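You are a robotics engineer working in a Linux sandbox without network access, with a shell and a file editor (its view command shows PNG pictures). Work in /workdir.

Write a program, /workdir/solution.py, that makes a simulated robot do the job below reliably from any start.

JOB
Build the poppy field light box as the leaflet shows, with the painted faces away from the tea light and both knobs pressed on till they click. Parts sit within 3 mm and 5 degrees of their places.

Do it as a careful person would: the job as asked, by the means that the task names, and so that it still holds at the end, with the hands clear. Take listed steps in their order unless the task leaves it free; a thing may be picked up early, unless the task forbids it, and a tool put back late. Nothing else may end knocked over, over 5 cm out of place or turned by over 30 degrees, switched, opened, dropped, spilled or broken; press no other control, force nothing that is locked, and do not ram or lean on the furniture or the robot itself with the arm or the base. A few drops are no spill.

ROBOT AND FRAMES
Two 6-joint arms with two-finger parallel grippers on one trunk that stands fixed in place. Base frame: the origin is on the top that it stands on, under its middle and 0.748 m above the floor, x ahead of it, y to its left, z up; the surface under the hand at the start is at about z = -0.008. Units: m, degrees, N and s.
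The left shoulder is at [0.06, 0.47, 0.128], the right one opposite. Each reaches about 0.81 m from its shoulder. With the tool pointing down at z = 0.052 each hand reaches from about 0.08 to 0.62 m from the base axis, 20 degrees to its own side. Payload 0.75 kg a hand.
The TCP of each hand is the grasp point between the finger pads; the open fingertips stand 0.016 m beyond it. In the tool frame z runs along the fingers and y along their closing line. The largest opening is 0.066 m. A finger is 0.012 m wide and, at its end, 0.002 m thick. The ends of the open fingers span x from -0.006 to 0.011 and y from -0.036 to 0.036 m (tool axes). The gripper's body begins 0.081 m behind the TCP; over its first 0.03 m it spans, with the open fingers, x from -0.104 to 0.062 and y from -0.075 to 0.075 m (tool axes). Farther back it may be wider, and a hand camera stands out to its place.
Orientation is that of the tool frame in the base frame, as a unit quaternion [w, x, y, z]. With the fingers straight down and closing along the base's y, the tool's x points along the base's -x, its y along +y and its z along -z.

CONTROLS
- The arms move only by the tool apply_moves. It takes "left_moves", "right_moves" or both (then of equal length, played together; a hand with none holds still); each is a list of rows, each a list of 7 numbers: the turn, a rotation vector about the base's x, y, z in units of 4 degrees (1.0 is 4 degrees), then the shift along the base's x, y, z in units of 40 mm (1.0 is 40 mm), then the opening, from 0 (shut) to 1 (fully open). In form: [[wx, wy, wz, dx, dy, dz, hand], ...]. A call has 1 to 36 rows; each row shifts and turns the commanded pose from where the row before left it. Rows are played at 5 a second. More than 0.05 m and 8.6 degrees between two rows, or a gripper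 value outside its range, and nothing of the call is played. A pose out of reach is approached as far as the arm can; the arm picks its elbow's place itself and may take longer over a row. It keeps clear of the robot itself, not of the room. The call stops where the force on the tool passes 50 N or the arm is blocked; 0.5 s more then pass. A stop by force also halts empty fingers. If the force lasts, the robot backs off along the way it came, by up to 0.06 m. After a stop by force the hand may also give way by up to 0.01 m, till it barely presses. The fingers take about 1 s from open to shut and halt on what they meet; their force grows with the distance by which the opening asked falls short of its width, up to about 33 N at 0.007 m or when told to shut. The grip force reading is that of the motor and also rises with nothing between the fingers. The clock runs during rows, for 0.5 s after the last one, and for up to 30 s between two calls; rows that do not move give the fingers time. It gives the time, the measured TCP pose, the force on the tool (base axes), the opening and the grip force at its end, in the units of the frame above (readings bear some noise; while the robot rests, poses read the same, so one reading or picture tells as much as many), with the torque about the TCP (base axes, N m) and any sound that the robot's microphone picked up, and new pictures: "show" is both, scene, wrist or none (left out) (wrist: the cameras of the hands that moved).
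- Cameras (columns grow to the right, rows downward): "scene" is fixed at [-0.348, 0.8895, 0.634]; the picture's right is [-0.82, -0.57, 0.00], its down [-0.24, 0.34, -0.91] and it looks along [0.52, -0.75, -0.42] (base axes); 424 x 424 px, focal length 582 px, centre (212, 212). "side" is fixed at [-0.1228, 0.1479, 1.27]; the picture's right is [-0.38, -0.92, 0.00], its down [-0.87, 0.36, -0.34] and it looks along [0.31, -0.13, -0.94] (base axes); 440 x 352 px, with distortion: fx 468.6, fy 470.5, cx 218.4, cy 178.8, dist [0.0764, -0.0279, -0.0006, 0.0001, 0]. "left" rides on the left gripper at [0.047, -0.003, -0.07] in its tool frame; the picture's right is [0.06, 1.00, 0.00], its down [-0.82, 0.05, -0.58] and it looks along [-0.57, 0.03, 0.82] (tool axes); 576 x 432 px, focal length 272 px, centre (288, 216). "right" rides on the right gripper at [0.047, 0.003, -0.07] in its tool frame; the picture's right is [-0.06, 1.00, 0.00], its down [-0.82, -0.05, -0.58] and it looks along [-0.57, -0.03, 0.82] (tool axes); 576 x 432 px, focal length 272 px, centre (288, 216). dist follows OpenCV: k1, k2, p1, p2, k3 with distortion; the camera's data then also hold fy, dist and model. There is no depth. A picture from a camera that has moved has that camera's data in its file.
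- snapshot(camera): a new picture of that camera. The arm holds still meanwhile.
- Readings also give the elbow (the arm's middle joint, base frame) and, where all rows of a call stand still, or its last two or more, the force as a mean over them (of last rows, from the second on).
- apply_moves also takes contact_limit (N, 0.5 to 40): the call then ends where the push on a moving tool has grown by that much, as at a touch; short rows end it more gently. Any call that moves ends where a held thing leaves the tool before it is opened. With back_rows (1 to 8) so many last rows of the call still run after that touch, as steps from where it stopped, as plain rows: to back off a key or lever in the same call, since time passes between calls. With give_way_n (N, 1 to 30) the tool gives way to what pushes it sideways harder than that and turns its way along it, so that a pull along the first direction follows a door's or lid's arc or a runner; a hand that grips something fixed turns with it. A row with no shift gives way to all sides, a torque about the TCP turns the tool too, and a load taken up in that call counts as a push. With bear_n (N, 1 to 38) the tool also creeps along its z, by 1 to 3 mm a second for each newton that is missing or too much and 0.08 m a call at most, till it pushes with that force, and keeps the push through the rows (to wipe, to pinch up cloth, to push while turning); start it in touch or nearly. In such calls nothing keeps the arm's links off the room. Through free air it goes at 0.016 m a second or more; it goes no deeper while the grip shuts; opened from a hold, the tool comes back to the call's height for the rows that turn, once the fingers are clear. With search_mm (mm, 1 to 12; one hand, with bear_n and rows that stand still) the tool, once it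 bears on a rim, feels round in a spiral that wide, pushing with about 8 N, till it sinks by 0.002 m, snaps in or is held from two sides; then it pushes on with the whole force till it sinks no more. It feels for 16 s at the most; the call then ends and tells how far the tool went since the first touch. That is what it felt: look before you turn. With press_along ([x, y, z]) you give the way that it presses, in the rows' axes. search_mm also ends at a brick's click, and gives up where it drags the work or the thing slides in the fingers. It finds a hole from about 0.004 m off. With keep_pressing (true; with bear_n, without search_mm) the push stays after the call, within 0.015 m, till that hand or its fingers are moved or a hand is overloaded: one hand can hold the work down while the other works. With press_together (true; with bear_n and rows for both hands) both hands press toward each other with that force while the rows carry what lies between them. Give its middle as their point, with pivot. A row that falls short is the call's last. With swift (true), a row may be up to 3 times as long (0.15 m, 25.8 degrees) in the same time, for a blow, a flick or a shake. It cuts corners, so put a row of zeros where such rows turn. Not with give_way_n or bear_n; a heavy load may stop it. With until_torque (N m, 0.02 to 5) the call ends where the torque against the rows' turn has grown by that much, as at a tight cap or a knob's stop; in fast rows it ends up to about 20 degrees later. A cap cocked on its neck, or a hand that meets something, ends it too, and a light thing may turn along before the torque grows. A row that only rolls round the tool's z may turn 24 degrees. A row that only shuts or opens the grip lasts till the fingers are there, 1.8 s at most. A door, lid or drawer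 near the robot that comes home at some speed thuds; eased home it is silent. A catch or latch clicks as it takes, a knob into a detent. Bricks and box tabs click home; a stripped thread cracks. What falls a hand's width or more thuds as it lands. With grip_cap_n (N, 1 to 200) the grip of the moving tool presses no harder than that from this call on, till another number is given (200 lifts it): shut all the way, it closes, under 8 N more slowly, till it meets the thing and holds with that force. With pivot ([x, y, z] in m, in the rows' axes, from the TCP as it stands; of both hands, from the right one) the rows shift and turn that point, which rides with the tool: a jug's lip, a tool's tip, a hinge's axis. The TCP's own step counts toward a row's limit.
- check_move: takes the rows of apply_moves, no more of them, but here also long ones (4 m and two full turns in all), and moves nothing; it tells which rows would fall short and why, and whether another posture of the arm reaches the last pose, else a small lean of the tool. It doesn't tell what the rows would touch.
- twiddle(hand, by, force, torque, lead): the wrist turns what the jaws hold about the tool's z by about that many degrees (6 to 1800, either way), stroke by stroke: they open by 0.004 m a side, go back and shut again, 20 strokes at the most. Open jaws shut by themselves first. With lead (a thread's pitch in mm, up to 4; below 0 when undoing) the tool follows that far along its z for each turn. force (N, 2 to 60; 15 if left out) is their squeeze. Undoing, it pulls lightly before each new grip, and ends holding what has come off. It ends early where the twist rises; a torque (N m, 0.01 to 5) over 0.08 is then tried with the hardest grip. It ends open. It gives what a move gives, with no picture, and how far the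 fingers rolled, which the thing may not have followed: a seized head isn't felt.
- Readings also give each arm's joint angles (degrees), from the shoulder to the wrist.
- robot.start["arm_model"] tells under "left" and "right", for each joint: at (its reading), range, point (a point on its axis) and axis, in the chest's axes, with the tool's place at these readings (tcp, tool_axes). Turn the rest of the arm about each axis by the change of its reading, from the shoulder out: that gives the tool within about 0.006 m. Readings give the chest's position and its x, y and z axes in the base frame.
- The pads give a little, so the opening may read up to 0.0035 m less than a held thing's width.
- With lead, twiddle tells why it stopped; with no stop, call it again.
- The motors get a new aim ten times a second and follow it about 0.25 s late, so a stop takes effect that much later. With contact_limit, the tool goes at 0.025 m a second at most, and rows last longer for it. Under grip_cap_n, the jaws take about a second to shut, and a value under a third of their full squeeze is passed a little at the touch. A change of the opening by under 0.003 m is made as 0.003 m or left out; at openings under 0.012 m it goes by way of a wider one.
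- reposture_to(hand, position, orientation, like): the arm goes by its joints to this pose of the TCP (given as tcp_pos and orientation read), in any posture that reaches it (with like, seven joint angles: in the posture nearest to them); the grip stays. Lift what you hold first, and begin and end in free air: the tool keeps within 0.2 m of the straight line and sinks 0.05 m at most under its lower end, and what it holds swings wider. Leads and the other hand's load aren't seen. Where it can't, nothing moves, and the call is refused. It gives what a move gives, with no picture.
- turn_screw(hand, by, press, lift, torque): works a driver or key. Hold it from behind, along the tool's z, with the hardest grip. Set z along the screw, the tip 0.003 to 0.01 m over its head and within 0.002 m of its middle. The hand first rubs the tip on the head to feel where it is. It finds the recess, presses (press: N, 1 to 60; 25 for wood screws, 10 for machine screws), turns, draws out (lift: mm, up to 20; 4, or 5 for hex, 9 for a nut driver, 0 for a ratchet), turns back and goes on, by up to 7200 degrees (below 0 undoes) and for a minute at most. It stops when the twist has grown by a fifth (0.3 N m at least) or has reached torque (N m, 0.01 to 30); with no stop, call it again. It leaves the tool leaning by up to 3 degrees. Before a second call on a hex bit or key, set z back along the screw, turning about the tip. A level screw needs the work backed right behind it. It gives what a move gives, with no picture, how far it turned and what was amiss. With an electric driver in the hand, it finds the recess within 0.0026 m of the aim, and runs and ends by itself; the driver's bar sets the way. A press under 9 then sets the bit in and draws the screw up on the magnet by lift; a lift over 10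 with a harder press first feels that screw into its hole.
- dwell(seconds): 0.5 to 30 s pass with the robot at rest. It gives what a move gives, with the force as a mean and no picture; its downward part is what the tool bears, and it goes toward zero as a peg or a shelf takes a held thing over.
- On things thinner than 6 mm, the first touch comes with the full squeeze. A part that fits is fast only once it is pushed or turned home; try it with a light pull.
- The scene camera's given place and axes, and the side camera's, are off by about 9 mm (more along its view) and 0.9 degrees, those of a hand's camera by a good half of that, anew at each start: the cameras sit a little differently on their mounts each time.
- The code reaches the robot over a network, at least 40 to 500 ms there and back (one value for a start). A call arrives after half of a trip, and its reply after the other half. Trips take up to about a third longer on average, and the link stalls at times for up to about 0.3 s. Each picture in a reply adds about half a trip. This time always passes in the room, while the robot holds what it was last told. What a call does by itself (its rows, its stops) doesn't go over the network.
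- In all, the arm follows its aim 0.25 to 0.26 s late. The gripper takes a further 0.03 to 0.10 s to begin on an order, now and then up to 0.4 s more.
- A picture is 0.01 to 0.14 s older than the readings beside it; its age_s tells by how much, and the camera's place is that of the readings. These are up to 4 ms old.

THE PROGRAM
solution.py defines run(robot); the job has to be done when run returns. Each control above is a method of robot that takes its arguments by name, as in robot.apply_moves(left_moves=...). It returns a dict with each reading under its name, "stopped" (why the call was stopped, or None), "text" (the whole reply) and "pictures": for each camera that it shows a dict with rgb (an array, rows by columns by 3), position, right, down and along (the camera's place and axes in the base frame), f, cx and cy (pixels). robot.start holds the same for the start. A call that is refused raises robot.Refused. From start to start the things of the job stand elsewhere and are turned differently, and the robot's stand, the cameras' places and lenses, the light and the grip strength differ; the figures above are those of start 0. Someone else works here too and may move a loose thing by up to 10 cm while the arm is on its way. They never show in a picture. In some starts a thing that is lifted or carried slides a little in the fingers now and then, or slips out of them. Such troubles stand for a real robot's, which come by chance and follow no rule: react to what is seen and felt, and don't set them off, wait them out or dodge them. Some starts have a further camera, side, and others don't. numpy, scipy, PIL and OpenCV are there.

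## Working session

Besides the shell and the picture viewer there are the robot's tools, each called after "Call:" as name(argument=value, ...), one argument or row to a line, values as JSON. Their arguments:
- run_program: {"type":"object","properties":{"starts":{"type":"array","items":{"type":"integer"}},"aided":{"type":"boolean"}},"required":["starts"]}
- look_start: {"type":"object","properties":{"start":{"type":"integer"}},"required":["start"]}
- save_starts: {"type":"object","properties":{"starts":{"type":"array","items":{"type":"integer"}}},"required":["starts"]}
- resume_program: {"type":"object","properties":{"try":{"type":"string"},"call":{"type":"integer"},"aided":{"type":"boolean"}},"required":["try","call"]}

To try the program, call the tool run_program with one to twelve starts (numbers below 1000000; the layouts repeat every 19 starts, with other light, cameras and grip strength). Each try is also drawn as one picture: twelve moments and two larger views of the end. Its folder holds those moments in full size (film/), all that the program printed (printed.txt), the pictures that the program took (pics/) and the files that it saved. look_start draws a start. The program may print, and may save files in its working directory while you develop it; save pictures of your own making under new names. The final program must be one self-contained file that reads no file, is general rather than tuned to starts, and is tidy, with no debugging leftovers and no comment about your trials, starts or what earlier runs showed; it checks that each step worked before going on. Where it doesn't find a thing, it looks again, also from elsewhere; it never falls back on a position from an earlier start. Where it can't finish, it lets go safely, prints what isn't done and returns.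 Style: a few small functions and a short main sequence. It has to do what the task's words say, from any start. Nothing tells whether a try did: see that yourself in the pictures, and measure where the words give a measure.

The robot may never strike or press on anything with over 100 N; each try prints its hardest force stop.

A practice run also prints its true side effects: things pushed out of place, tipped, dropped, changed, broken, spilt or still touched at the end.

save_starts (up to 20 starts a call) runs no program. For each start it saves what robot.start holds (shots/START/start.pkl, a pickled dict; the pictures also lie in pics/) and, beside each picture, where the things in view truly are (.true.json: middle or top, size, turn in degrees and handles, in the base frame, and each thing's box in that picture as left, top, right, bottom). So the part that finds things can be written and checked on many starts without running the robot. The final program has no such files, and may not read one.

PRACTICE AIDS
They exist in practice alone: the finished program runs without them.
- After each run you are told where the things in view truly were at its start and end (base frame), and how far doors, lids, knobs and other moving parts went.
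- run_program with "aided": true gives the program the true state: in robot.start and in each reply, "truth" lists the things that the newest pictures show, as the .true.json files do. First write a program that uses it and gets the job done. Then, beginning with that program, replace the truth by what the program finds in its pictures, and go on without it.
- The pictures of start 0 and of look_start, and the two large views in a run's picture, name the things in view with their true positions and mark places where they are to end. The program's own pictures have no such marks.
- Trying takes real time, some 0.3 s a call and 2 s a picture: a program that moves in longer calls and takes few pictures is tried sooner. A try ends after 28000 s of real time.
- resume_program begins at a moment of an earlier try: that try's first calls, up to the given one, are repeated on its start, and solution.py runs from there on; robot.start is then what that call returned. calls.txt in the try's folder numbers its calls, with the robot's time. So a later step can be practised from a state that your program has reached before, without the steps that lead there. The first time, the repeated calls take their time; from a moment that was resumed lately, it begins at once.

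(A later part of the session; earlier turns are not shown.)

View /workdir/dev/m.png

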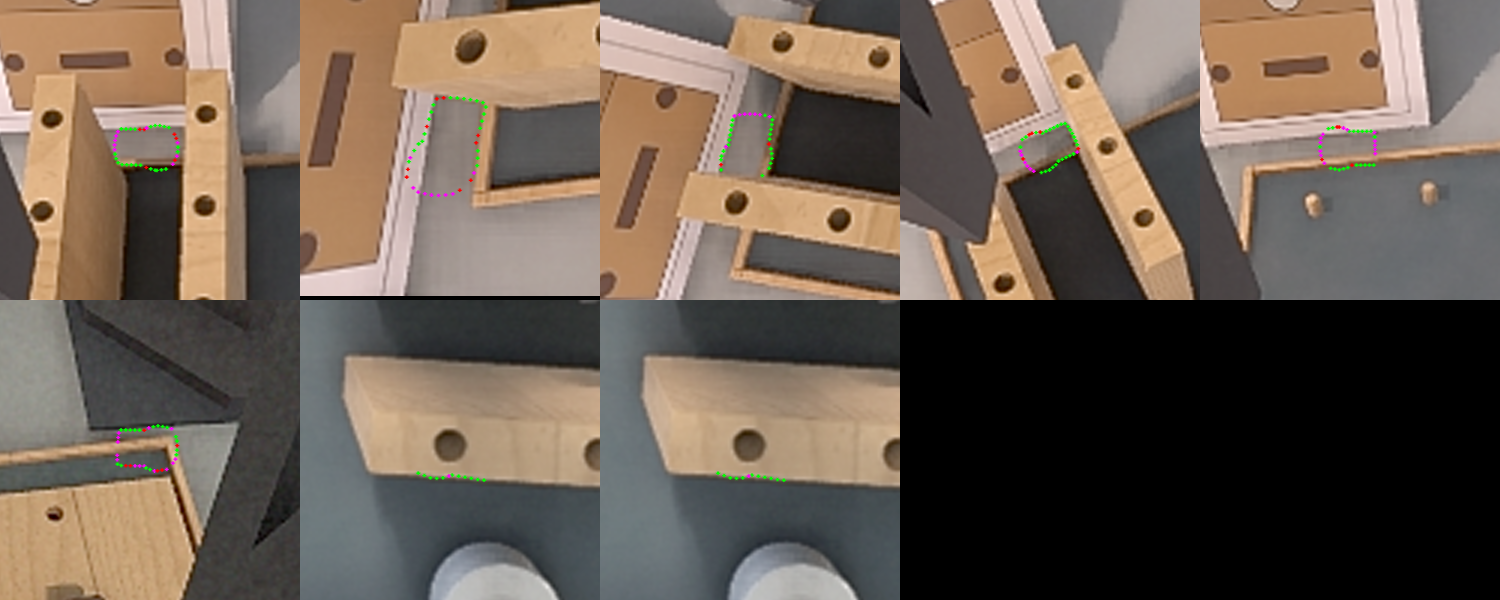

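```bash
cd /workdir; wc -l src/*.py; ls; ls dev
```

```text
  227 src/a_geom.py
   95 src/b_scene.py
  199 src/c_arm.py
  232 src/d_vision.py
  164 src/e_motion.py
  199 src/f_survey.py
  130 src/g_job.py
  313 src/h_handle.py
   53 src/z_main.py
 1612 total
dev
pics
runs
shots
solution.py
src
src_v1
src_v2
src_v3
src_v4
src_v5
start0
Vbase.pkl
Vknob.pkl
Vtray.pkl
__pycache__
an1.py
an10.py
an11.py
an2.py
an20.py
an21.py
an22.py
an3.py
an4.py
an5.py
an6.py
an7.py
an8.py
an9.py
ba.py
ba_base.py
ba_base2.py
ba_knob.py
ba_parts.py
ba_rack.py
brief.py
brief.sh
build.sh
cfg.json
colours.pkl
crop.py
dbg.py
ev.py
exp1.py
jd.py
jdata.py
joints.py
kin.py
lib0.py
m.png
m1.png
m2.png
m2.py
mon.sh
mont.py
mstat.py
o1.txt
o2.txt
prog.py
replay.py
sim.py
sol_wrap.py
stiff.py
sub.py
survey.py
survey.txt
t1.py
t10.py
t11.py
t2.py
t3.py
t4.py
t5.py
t6.py
t7.py
t8.py
t9.py
views_007_start0.pkl
views_007_start5.pkl
views_008_start0.pkl
views_008_start4.pkl
views_008_start7.pkl
whomoved.py
wrap.py
```

```bash
cd /workdir; cat src/a_geom.py src/b_scene.py src/c_arm.py
```

```text
"""Builds the poppy field light box with two arms and their hand cameras.

Every part is found by fitting its edges in the hand cameras' pictures. One Kalman filter holds the poses of all
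things and the arms' calibration. While one hand fits a part, the other hand's camera watches it.
Lengths are in mm, angles in degrees, poses are 4 x 4 matrices and twists are (rotation in radians, shift).
"""
import itertools
import re

import cv2
import numpy as np
from numpy.linalg import inv, norm
from scipy.optimize import linear_sum_assignment
from scipy.spatial import ConvexHull
from scipy.spatial.distance import cdist
from scipy.spatial.transform import Rotation

RNG = np.random.default_rng(0)
X, Y, Z = 0, 1, 2


class Trouble(Exception):
    """A step did not work."""


# ---------------------------------------------------------------- poses

def shift(x=0.0, y=0.0, z=0.0):
    pose = np.eye(4)
    pose[:3, 3] = x, y, z
    return pose


def turn(axis, degrees):
    angle = np.radians(degrees)
    pose = np.tile(np.eye(4), np.shape(angle) + (1, 1))
    i, j = (axis + 1) % 3, (axis + 2) % 3
    pose[..., i, i] = pose[..., j, j] = np.cos(angle)
    pose[..., j, i], pose[..., i, j] = np.sin(angle), -np.sin(angle)
    return pose


def carry(pose, points):
    return points @ pose[..., :3, :3].swapaxes(-1, -2) + pose[..., None, :3, 3]


def pose_of(twist):
    pose = np.tile(np.eye(4), twist.shape[:-1] + (1, 1))
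    pose[..., :3, :3], pose[..., :3, 3] = Rotation.from_rotvec(twist[..., :3]).as_matrix(), twist[..., 3:]
    return pose


def twist_of(pose):
    return np.concatenate([Rotation.from_matrix(pose[..., :3, :3]).as_rotvec(), pose[..., :3, 3]], -1)


def adjoint(pose):
    rotation = pose[:3, :3]
    return np.block([[rotation, np.zeros((3, 3))], [np.cross(pose[:3, 3], rotation.T).T, rotation]])


def spread(degrees, mm, about=np.eye(4)):
    """Covariance of a pose that is uncertain by these turns and shifts in the frame `about`."""
    root = adjoint(about) * np.r_[np.radians(degrees) * np.ones(3), np.array(mm) * np.ones(3)]
    return root @ root.T


def unit(vectors):
    return vectors / (norm(vectors, axis=-1, keepdims=True) + 1e-9)


def heading(pose):
    return np.degrees(np.arctan2(pose[1, 0], pose[0, 0]))


DOWN = turn(Y, 180)


# ---------------------------------------------------------------- shapes

def solid(corners):
    """The ten planes (some repeated) that bound a convex solid."""
    return np.resize(np.unique(ConvexHull(corners).equations.round(5), axis=0), (10, 4))


def block(xs, ys, zs):
    return solid(list(itertools.product(xs, ys, zs)))


def circle(x, y, z, radius, count):
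    angle = (np.arange(count) + 0.5) * 2 * np.pi / count
    return np.stack([x + radius * np.cos(angle), y + radius * np.sin(angle), z + 0 * angle], 1)


def post(x, y, zs, radius):
    return solid(np.vstack([circle(x, y, z, radius, 8) for z in zs]))


def line(start, end, step=6):
    """Rows of (point, direction) along an edge."""
    run = np.subtract(end, start)
    count = max(2, round(norm(run) / step))
    return np.c_[start + np.outer((np.arange(count) + 0.5) / count, run), np.tile(unit(run), (count, 1))]


def loop(corners, step=6):
    return np.vstack([line(a, b, step) for a, b in zip(corners, np.roll(corners, 1, 0))])


def frame(xs, ys, z, step=6):
    return loop([(xs[0], ys[0], z), (xs[1], ys[0], z), (xs[1], ys[1], z), (xs[0], ys[1], z)], step)


def box(xs, ys, zs, step=6):
    uprights = [line((x, y, zs[0]), (x, y, zs[1]), step) for x in xs for y in ys]
    return np.vstack([frame(xs, ys, z, step) for z in zs] + uprights)


def ring(x, y, z, radius):
    points = circle(x, y, z, radius, int(np.clip(2 * radius, 10, 30)))
    return np.c_[points, unit(np.cross((0, 0, 1), points - (x, y, z)))]


def lathe(x, y, profile):
    return np.vstack([circle(x, y, z, radius, 36) for radius, z in profile])


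def grid(xs, ys, zs, step=18):
    axes = [np.linspace(a, b, int(np.ceil((b - a) / step)) + 1) for a, b in (xs, ys, zs)]
    return np.array(list(itertools.product(*axes)))


class Shape:
    """Sharp edges, round pieces (seen by their outline), solids that hide and block, points on the skin.

    A picture shows it well with `enough` edge samples, and it counts as found where the share `need` of them match.
    """

    def __init__(self, edges, solids, rounds=(), skin=None, colour='wood', core=None, need=0.62, enough=60):
        self.edges, self.solids, self.rounds = np.vstack([np.empty((0, 6)), *edges]), np.array(solids), rounds
        self.skin, self.colour, self.need, self.enough = skin, colour, need, enough
        points = np.vstack([self.edges[:, :3], *rounds])
        self.middle = (points.min(0) + points.max(0)) / 2
        self.core = core if core is not None else self.middle + 0.6 * (self.edges[::8, :3] - self.middle)

    def outline(self, eye):
        """Edge samples as seen from the eye, hidden ones included. A shape without edges shows only its contour."""
        rows = [self.edges]
        for points in self.rounds:
            ray = unit(points.mean(0) - eye)
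            rim = points[cv2.convexHull(flattened(points, eye, ray), returnPoints=False)[:, 0]]
            rim = np.vstack([rim, rim[:1]])
            runs = np.diff(rim, axis=0)
            seen = norm(np.cross(runs, ray), axis=1)
            marks = np.r_[0, np.cumsum(seen)]
            at = np.arange(0.5, marks[-1], np.clip(marks[-1] / 36, 2, 6))
            piece = np.searchsorted(marks, at) - 1
            share = (at - marks[piece]) / seen[piece]
            rows.append(np.c_[rim[piece] + share[:, None] * runs[piece], unit(runs[piece])])
        rows = np.vstack(rows)
        for points in self.rounds * (not len(self.edges)):
            hull = cv2.convexHull(flattened(points, eye, ray))
            rows = rows[[cv2.pointPolygonTest(hull, at.tolist(), True) < 0.2 for at in flattened(rows[:, :3], eye, ray)]]
        return rows


def flattened(points, eye, ray):
    """The points in perspective, at about their true scale."""
    across, depths = unit(np.cross(ray, (0.01, 0.02, 1))), (points - eye) @ ray
    return np.float32((points - eye) @ np.stack([across, np.cross(ray, across)], 1) * norm(eye) / depths[:, None])


ROD_X, ROD_Y, ROD_TOP, DECK, WALL_TOP, ROOF_TOP, FLOOR = 80, -25, 126, 20, 108.5, 115.5, 6


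def base_shape():
    profile = [(-79, 0), (79, 0), (79, 15), (29, 15), (29, DECK), (-79, DECK)]
    edges = [loop([(x, y, z) for y, z in profile]) for x in (-92, 92)]
    edges += [line((-92, y, z), (92, y, z)) for y, z in profile if (y, z) != (29, 15)]
    edges += [frame((-70.8, 70.8), (y - 3.4, y + 3.4), DECK, 12) for y in ROD_Y + 20 * np.arange(-2, 3)]
    edges.append(ring(0, 54, 15, 19.7))
    solids, rounds = [block((-92, 92), (-79, 29), (0, DECK)), block((-92, 92), (0, 79), (0, 15))], []
    for x, (dy, top) in itertools.product((-ROD_X, ROD_X), ((0, ROD_TOP), (-34, DECK + 10), (34, DECK + 10))):
        rounds.append(lathe(x, ROD_Y + dy, [(2.95, DECK), (2.95, top - 1), (1.9, top)]))
        solids.append(post(x, ROD_Y + dy, (DECK, top - 0.5), 3))
    return Shape(edges, solids, rounds, enough=90)


def board_shape(x, y, edges=(), solids=()):
    edges = [box((-x, x), (-y, y), (0, 9.5), 9), frame((4 - x, x - 4), (4 - y, y - 4), 9.5, 9), *edges]
    rims = [block((s * x, s * (x - 4)), (-y, y), (0, 9.5)) for s in (1, -1)]
    rims += [block((-x, x), (s * y, s * (y - 4)), (0, 9.5)) for s in (1, -1)]
    return Shape(edges, [block((-x, x), (-y, y), (0, FLOOR)), *rims, *solids], colour=None)


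def slab_shape(x, y, height, holes=(), colour='wood', edges=(), solids=()):
    size = (-x, x), (-y, y), (0, height)
    edges = [box(*size), *[ring(*hole, height, 3.7) for hole in holes], *edges]
    return Shape(edges, [block(*size), *solids], skin=grid(*size), colour=colour)


def leaflet_shape():
    """The leaning sheet, its prop and the room's wall behind it."""
    sheet = carry(turn(X, -30), np.array([(-212, 0, 0), (212, 0, 0), (212, 0, 305), (-212, 0, 305)]))
    solids = [solid(np.vstack([sheet, [(-212, 193, 0), (212, 193, 0)]])), block((-900, 900), (215, 900), (0, 1500))]
    return Shape([loop(sheet, 10)], solids, colour='white', enough=80)


BASE, LEAFLET = base_shape(), leaflet_shape()
TRAY = board_shape(115, 130, solids=[post(x, y, (0, FLOOR + 10), 3.5) for x in (-82, -30) for y in (34, 102)])
SLOTS = 36 * np.arange(-2, 3)
RACK = board_shape(90, 100, [frame((-78, 78), (-88, 88), 17.7, 9)], [block((-78, 78), (-88, 88), (0, 17.7))])
FULL_RACK = Shape([RACK.edges, *[box((-70, 70), (y - 2, y + 2), (FLOOR, FLOOR + 100)) for y in SLOTS]],
                  [*RACK.solids, *[block((-70, 70), (y - 2, y + 2), (FLOOR, FLOOR + 100)) for y in SLOTS]],
                  colour=None, enough=150)
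PANEL = slab_shape(70, 2, 100, colour=None)
WALL = slab_shape(52, 7, WALL_TOP - DECK, [(-34, 0), (0, 0), (34, 0)])
ROOF = slab_shape(92, 54, 7, [(-ROD_X, 0), (ROD_X, 0)], edges=[frame((-33, 33), (-8, 8), 7)],
                  solids=[block((-33, 33), (-8, 8), (7, 24))])
ROOF.rounds = [np.vstack([grid((-33, 33), (-8, 8), (7, 23), 99), grid((-31, 31), (-6, 6), (25, 25), 99)])]
LIGHT = Shape([ring(0, 0, 18.5, 18.6)], [post(0, 0, (0, 18), 19.5), post(0, 0, (18, 33), 4)],
              [lathe(0, 0, [(18.9, 0.3), (18.9, 18)]), lathe(0, 0, [(3, 19), (4.6, 24), (4, 28), (0.4, 37)])],
              lathe(0, 0, [(19, 0), (19, 18)])[::4], 'white', circle(0, 0, 18.5, 13, 12), 0.55, 45)
KNOB = Shape([], [post(0, 0, (0, 13), 8), post(0, 0, (12.7, 23), 9.6)],
             [lathe(0, 0, [(7.9, 0), (7.9, 14)]), lathe(0, 0, [(9, 12.5), (10, 16.5), (9, 22), (5, 24.4), (1, 25)])],
             lathe(0, 0, [(8, 0), (10, 17), (5, 25)])[::6], 'brown',
             np.vstack([circle(0, 0, z, 3.5, 4) for z in (4, 9, 15, 20)]), 0.6, 25)


# ---------------------------------------------------------------- what is known of the room

class Body:
    """A frame that hangs on a parent frame. Its error is six numbers of the scene's filter."""

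    def __init__(self, scene, name, shape=None, parent=None, local=np.eye(4), covariance=None):
        self.scene, self.name, self.shape, self.known = scene, name, shape, shape is None
        self.places = {}
        self.slot = slice(6 * len(scene.bodies), 6 * len(scene.bodies) + 6)
        scene.bodies.append(self)
        scene.covariance = np.pad(scene.covariance, (0, 6))
        self.hang(parent, local, np.zeros((6, 6)) if covariance is None else covariance)

    def hang(self, parent, local, covariance):
        self.parent, self.local = parent, local
        self.scene.covariance[self.slot] = self.scene.covariance[:, self.slot] = 0
        self.scene.covariance[self.slot, self.slot] = covariance

    def remember(self, parent, local):
        """Notes a place at which to look for it first."""
        self.places['seat' if parent.shape is BASE else 'home'] = parent, local

    def loosen(self, covariance):
        self.scene.covariance[self.slot, self.slot] += covariance

    def correct(self, error):
        self.local = self.local @ pose_of(error)

    def pose(self):
        return self.parent.pose() @ self.local if self.parent else self.local

    def middle(self):
        return carry(self.pose(), self.shape.middle[None])[0]

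    def pose_in(self, other):
        return inv(other.pose()) @ self.pose()

    def jacobian(self):
        """From the filter's errors to this frame's twist in the room."""
        rows = self.parent.jacobian() if self.parent else np.zeros((6, len(self.scene.covariance)))
        rows[:, self.slot] += adjoint(self.pose())
        return rows


class Scene:
    def __init__(self):
        self.bodies, self.arms, self.covariance, self.unseen = [], [], np.zeros((0, 0)), []
        self.part, self.clicked, self.changes = None, set(), 0
        self.table = Body(self, 'table', None, None, shift(z=-6), spread(0, (0, 0, 5)))
        self.tray = Body(self, 'parts board', TRAY)

    def listen(self, reply):
        """A click is put down to the part that is being worked on."""
        if re.search('heard:.*(snap|click)', reply['text']) and self.part and self.part.shape is KNOB:
            self.clicked.add(self.part)

    def things(self):
        return [body for body in self.bodies if body.shape and body.known]

    def loose(self):
        """The parts that are known to lie about."""
        return [body for body in self.things() if body.shape.skin is not None and body.parent in (self.table, self.tray)]

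    def solids(self, without=()):
        planes = [body.shape.solids @ inv(body.pose()) for body in self.things() if body not in without]
        return np.concatenate([np.empty((0, 10, 4)), *planes])

    def correct(self, error):
        for body in self.bodies:
            body.correct(error[body.slot])

    def save(self):
        return [(body.parent, body.local, body.known) for body in self.bodies], self.covariance.copy()

    def restore(self, saved):
        for body, state in zip(self.bodies, saved[0]):
            body.parent, body.local, body.known = state
        self.covariance = saved[1].copy()


def hidden(points, eye, solids, skin=0.4):
    """Whether the ray from the eye to each point passes through a solid."""
    start = solids @ np.r_[eye, 1] + skin
    rate = solids[..., :3] @ (points - eye).T + 1e-9
    cut = -start[..., None] / rate
    enter, leave = np.where(rate < 0, cut, 0).max(1), np.where(rate > 0, cut, 1).min(1)
    return (np.maximum(enter, 0) < np.minimum(leave, 1)).any(0)


def distance(points, solids):
    """From each point to the nearest solid (a lower bound near its corners)."""
    gaps = points.reshape(-1, 3) @ solids[..., :3].reshape(-1, 3).T + solids[..., 3].ravel()
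    return gaps.reshape(*points.shape[:-1], -1, 10).max(-1).min(-1)


# ---------------------------------------------------------------- arms

JOINT_AXES = Z, Y, Y, Z, Y, Z
LINKS = [np.eye(4), shift(60, 0, 300), shift(z=300), np.eye(4), shift(z=199.7), np.eye(4)]
LOWEST = np.array([-60, -20, 27, -110, 15, -168])
HIGHEST = np.array([130, 66, 150, 110, 120, 168])
TIP = 16
WOBBLE = spread(0.15, 0.6)
SAG = np.array([0, 0.16, 0.1, 0.3, 0.2, 0])
GIVE = np.array([0.2, 0.22, 0.19, 0.4, 0.4, 0.4])
HAND_BALLS = np.array([(0, y, -96, 22) for y in range(-60, 61, 30)]
                      + [(47, 0, -75, 16), (28, 0, -82, 12), (-45, 0, -130, 25), (-75, 0, -125, 35)]
                      + [(0, 0, z, 36) for z in (-130, -165, -205)])
HAND_SOLIDS = np.array([block((-22, 22), (-76, 76), (-112, -80)), block((-105, 30), (-28, 28), (-230, -100))])


def finger_size(z):
    """Half the width and the thickness of a finger at a place along the tool."""
    return 6 + 0.37 * (TIP - z), 2 + 0.32 * (TIP - z)


def hand_balls(opening):
    balls = [(x * (half - thick / 2), y * (opening + thick) / 2, z, thick / 2)
             for z in (TIP - 1, 9, 1, -10, -25, -48) for half, thick in [finger_size(z)]
             for x in (-1, 0, 1) for y in (-1, 1)]
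    return np.vstack([balls, HAND_BALLS + (0, 0, 0, 5)])


def finger_solid(side):
    return solid([(x * (half + 1.5), side * y, z) for z in (TIP + 1, -62) for half, thick in [finger_size(z)]
                  for x in (-1, 1) for y in (0, thick + 1.5)])


FINGERS = {side: finger_solid(side) for side in (1, -1)}


class Arm(Body):
    """An arm's flange. Its six errors in the filter are the offsets of the joint readings, held in `local`."""

    def __init__(self, scene, robot, side):
        self.robot, self.side, self.sign = robot, side, 1 if side == 'left' else -1
        self.senses = np.array([-self.sign, 1, 1, -self.sign, 1, -self.sign])
        self.root = shift(60, 470 * self.sign, 128)
        stand = Body(scene, side + ' stand', None, None, np.eye(4), spread(0.3, 3.5, self.root))
        super().__init__(scene, side, None, stand, np.zeros(6), np.eye(6) * 2.3 ** 2)
        self.tool = Body(scene, side + ' tool', None, self, np.eye(4), WOBBLE)
        self.read(robot.start)
        picture = robot.start['pictures'][side]
        mount = np.eye(4)
        mount[:3, :3] = Rotation.from_matrix(np.array([picture[k] for k in ('right', 'down', 'along')]).T).as_matrix()
        mount[:3, 3] = np.array(picture['position']) * 1000
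        self.camera = Body(scene, side + ' camera', None, self.tool, inv(self.links(self.q)[-1]) @ mount,
                           spread(0.5, 3.5))
        self.aim, self.grip, self.looked_from, self.load, self.claims = self.q, self.opening, self.q, None, []
        self.drift = np.zeros(6)
        scene.arms.append(self)

    def links(self, angles):
        """The nominal pose of each joint, the last being the tool's."""
        pose, poses = self.root, []
        for j, axis in enumerate(JOINT_AXES):
            poses.append(pose @ turn(axis, self.senses[j] * angles[..., j]))
            pose = poses[-1] @ LINKS[j]
        return poses

    def screws(self, angles):
        """The twist in the room for one degree of each joint."""
        poses = self.links(angles)
        axes = np.array([pose[:3, axis] * sense for pose, axis, sense in zip(poses, JOINT_AXES, self.senses)])
        return np.radians(np.c_[axes, np.cross([pose[:3, 3] for pose in poses], axes)].T)

    def levers(self, angles, point):
        """The torque on each joint (N m) for one newton that presses down on a point."""
        screws = self.screws(angles)
        return -np.degrees(np.cross(screws[:3].T, point[:3])[:, 2] + screws[5]) / 1000

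    def softness(self, angles):
        """How far each joint's aim has to lead against the arm's weight, and how much more against friction."""
        poses = self.links(angles)
        load = sum(-weight * self.levers(angles, poses[joint] @ centre) * (np.arange(6) <= joint)
                   for joint, weight, centre in ((1, 8, (30, 0, 150, 1)), (2, 7, (0, 0, 150, 1)),
                                                 (5, 10, (-20, 0, -120, 1))))
        return SAG * load + self.drift, np.maximum(0.17, 0.1 + 0.085 * abs(load))

    def correct(self, error):
        self.local = self.local + error

    def pose(self):
        return self.parent.local @ self.links(self.q + self.local)[-1]

    def jacobian(self):
        rows = self.parent.jacobian()
        rows[:, self.slot] = self.screws(self.q + self.local)
        return rows

    def solve(self, tool):
        """The joint readings that bring the tool to these poses; NaN where it is out of reach."""
        flange = inv(self.parent.local @ self.root) @ tool @ inv(self.tool.local)
        x, y, z = np.moveaxis((flange @ inv(LINKS[4]))[..., :3, 3], -1, 0)
        upper, fore, crank = np.hypot(60, 300), 300, np.arctan2(60, 300)
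        far = np.sqrt(x * x + y * y + z * z)
        with np.errstate(invalid='ignore'):
            elbow = np.arccos((far ** 2 - upper ** 2 - fore ** 2) / (2 * upper * fore)) + crank
            raised = np.arccos((far ** 2 + upper ** 2 - fore ** 2) / (2 * upper * far)) + crank
        angles = list(np.degrees([np.arctan2(y, x), np.arctan2(np.hypot(x, y), z) - raised, elbow]))
        wrist = turn(Y, -angles[1] - angles[2]) @ turn(Z, -angles[0]) @ flange
        angles += list(np.degrees([np.arctan2(wrist[..., 1, 2], wrist[..., 0, 2]),
                                   np.arccos(np.clip(wrist[..., 2, 2], -1, 1)),
                                   np.arctan2(wrist[..., 2, 1], -wrist[..., 2, 0])]))
        return np.stack(angles, -1) * self.senses - self.local

    def demand(self, postures):
        if not (np.array(postures)[..., 2] > LOWEST[2] - 9).all():
            raise Trouble(f'the {self.side} arm does not reach so far')

    def read(self, reply):
        """Merges the readings of the joints and of the tool's pose."""
        joints = np.delete(reply[self.side + '_joint angles'], 2)
        pose = shift(*np.multiply(reply[self.side + '_tcp_pos'], 1000))
        pose[:3, :3] = Rotation.from_quat(np.roll(reply[self.side + '_orientation'], -1)).as_matrix()
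        tool, noise = self.links(joints)[-1], np.repeat([np.radians(0.035), 0.13], 3)
        rows = np.vstack([adjoint(inv(tool)) @ self.screws(joints) / noise[:, None], np.eye(6) / 0.03])
        self.q = joints + np.linalg.lstsq(rows, np.r_[twist_of(inv(tool) @ pose) / noise, np.zeros(6)], rcond=None)[0]
        self.opening = reply[self.side + '_gripper_width'] * 1000
        self.scene.listen(reply)

    def solids(self):
        fingers = [FINGERS[side] @ shift(y=-side * self.opening / 2) for side in (1, -1)]
        return np.concatenate([fingers, HAND_SOLIDS]) @ inv(self.tool.pose())

    def other(self):
        return self.scene.arms[self is self.scene.arms[0]]

    def balls(self, q, opening, laden=True):
        """Centres and radii of balls that fill the hand, its load and the arm."""
        poses = self.parent.local @ self.links(q + self.local)
        balls = hand_balls(opening)
        if self.load and laden:
            balls = np.vstack([balls, np.pad(carry(self.load.local, self.load.shape.skin), ((0, 0), (0, 1)))])
        fore = carry(poses[2], np.outer([0, 50, 100, 150, 200, 250], (0, 0, 1)))
        upper = carry(poses[1], np.outer([120, 180, 240, 300], (0, 0, 1)))
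        centres = np.concatenate([carry(poses[-1] @ self.tool.local, balls[:, :3]), fore, upper], -2)
        return centres, np.r_[balls[:, 3], [36] * 10]

    def call(self, control, **arguments):
        try:
            reply = getattr(self.robot, control)(**arguments)
        except self.robot.Refused as refusal:
            raise Trouble(f'the {self.side} arm cannot go there: {refusal}') from refusal
        self.read(reply)
        return reply

    def send(self, aims, grip, **options):
        """Commands a row of joint aims."""
        poses = self.links(np.array([self.aim, *aims]))[-1]
        turns = Rotation.from_matrix(poses[1:, :3, :3] @ poses[:-1, :3, :3].swapaxes(1, 2)).as_rotvec(degrees=True)
        rows = []
        for row in np.c_[turns / 4, np.diff(poses[:, :3, 3], axis=0) / 40]:
            parts = int(max(norm(row[:3]) / 2, norm(row[3:]) / 1.2)) + 1
            rows += [[*(row / parts).tolist(), float(grip / 66)]] * parts
        self.grip = grip
        for first in range(0, len(rows), 36):
            reply = self.call('apply_moves', **{self.side + '_moves': rows[first:first + 36]}, **options)
            if reply['stopped'] or re.search('out of reach|commanded pose is now the measured', reply['text']):
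                self.aim, self.drift = self.q, np.zeros(6)
                raise Trouble(f'the {self.side} arm stopped: {reply["stopped"] or "out of reach"}')
        self.aim = aims[-1]

    def follow(self, path, grip=None, free=True):
        """Moves the joint readings along a path. In free air, what they fall short corrects later aims."""
        self.demand(path)
        last, way, aims = self.q, np.zeros(6), []
        for q in path:
            moves = (abs(q - last) > 0.08) | (np.sign(q - last) == way)
            way, last = np.where(moves, np.sign(q - last), way), np.where(moves, q, last)
            sag, play = self.softness(last)
            aims.append(last + sag + way * play)
        self.send(aims + aims[-1:] * (1 + (len(path) > 6)), self.grip if grip is None else grip)
        if free:
            self.drift = self.drift + 0.5 * (last - self.q).clip(-1, 1)

    def anchor(self, q):
        """Goes to a posture by an absolute command, so that the commanded pose is known from here on."""
        pose = self.links(q)[-1]
        self.call('reposture_to', hand=self.side, position=(pose[:3, 3] / 1000).tolist(),
                  orientation=np.roll(Rotation.from_matrix(pose[:3, :3]).as_quat(), 1).tolist(),
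                  like=np.insert(q, 2, 0).tolist())
        self.aim, self.drift = q, np.zeros(6)

    def squeeze(self, grip, **options):
        self.send([self.aim] * 3, grip, **options)

    def push(self, q, point, force):
        """Presses straight down on a point from a posture: the aims lead by as much as the joints give."""
        (sag, play), levers = self.softness(q), self.levers(q + self.local, point)
        aim = q + sag + GIVE * levers * force + play * np.clip(levers * force, -1, 1)
        self.send(np.linspace(self.aim, aim, 4)[[1, 2, 3, 3, 3, 3]], self.grip)
```

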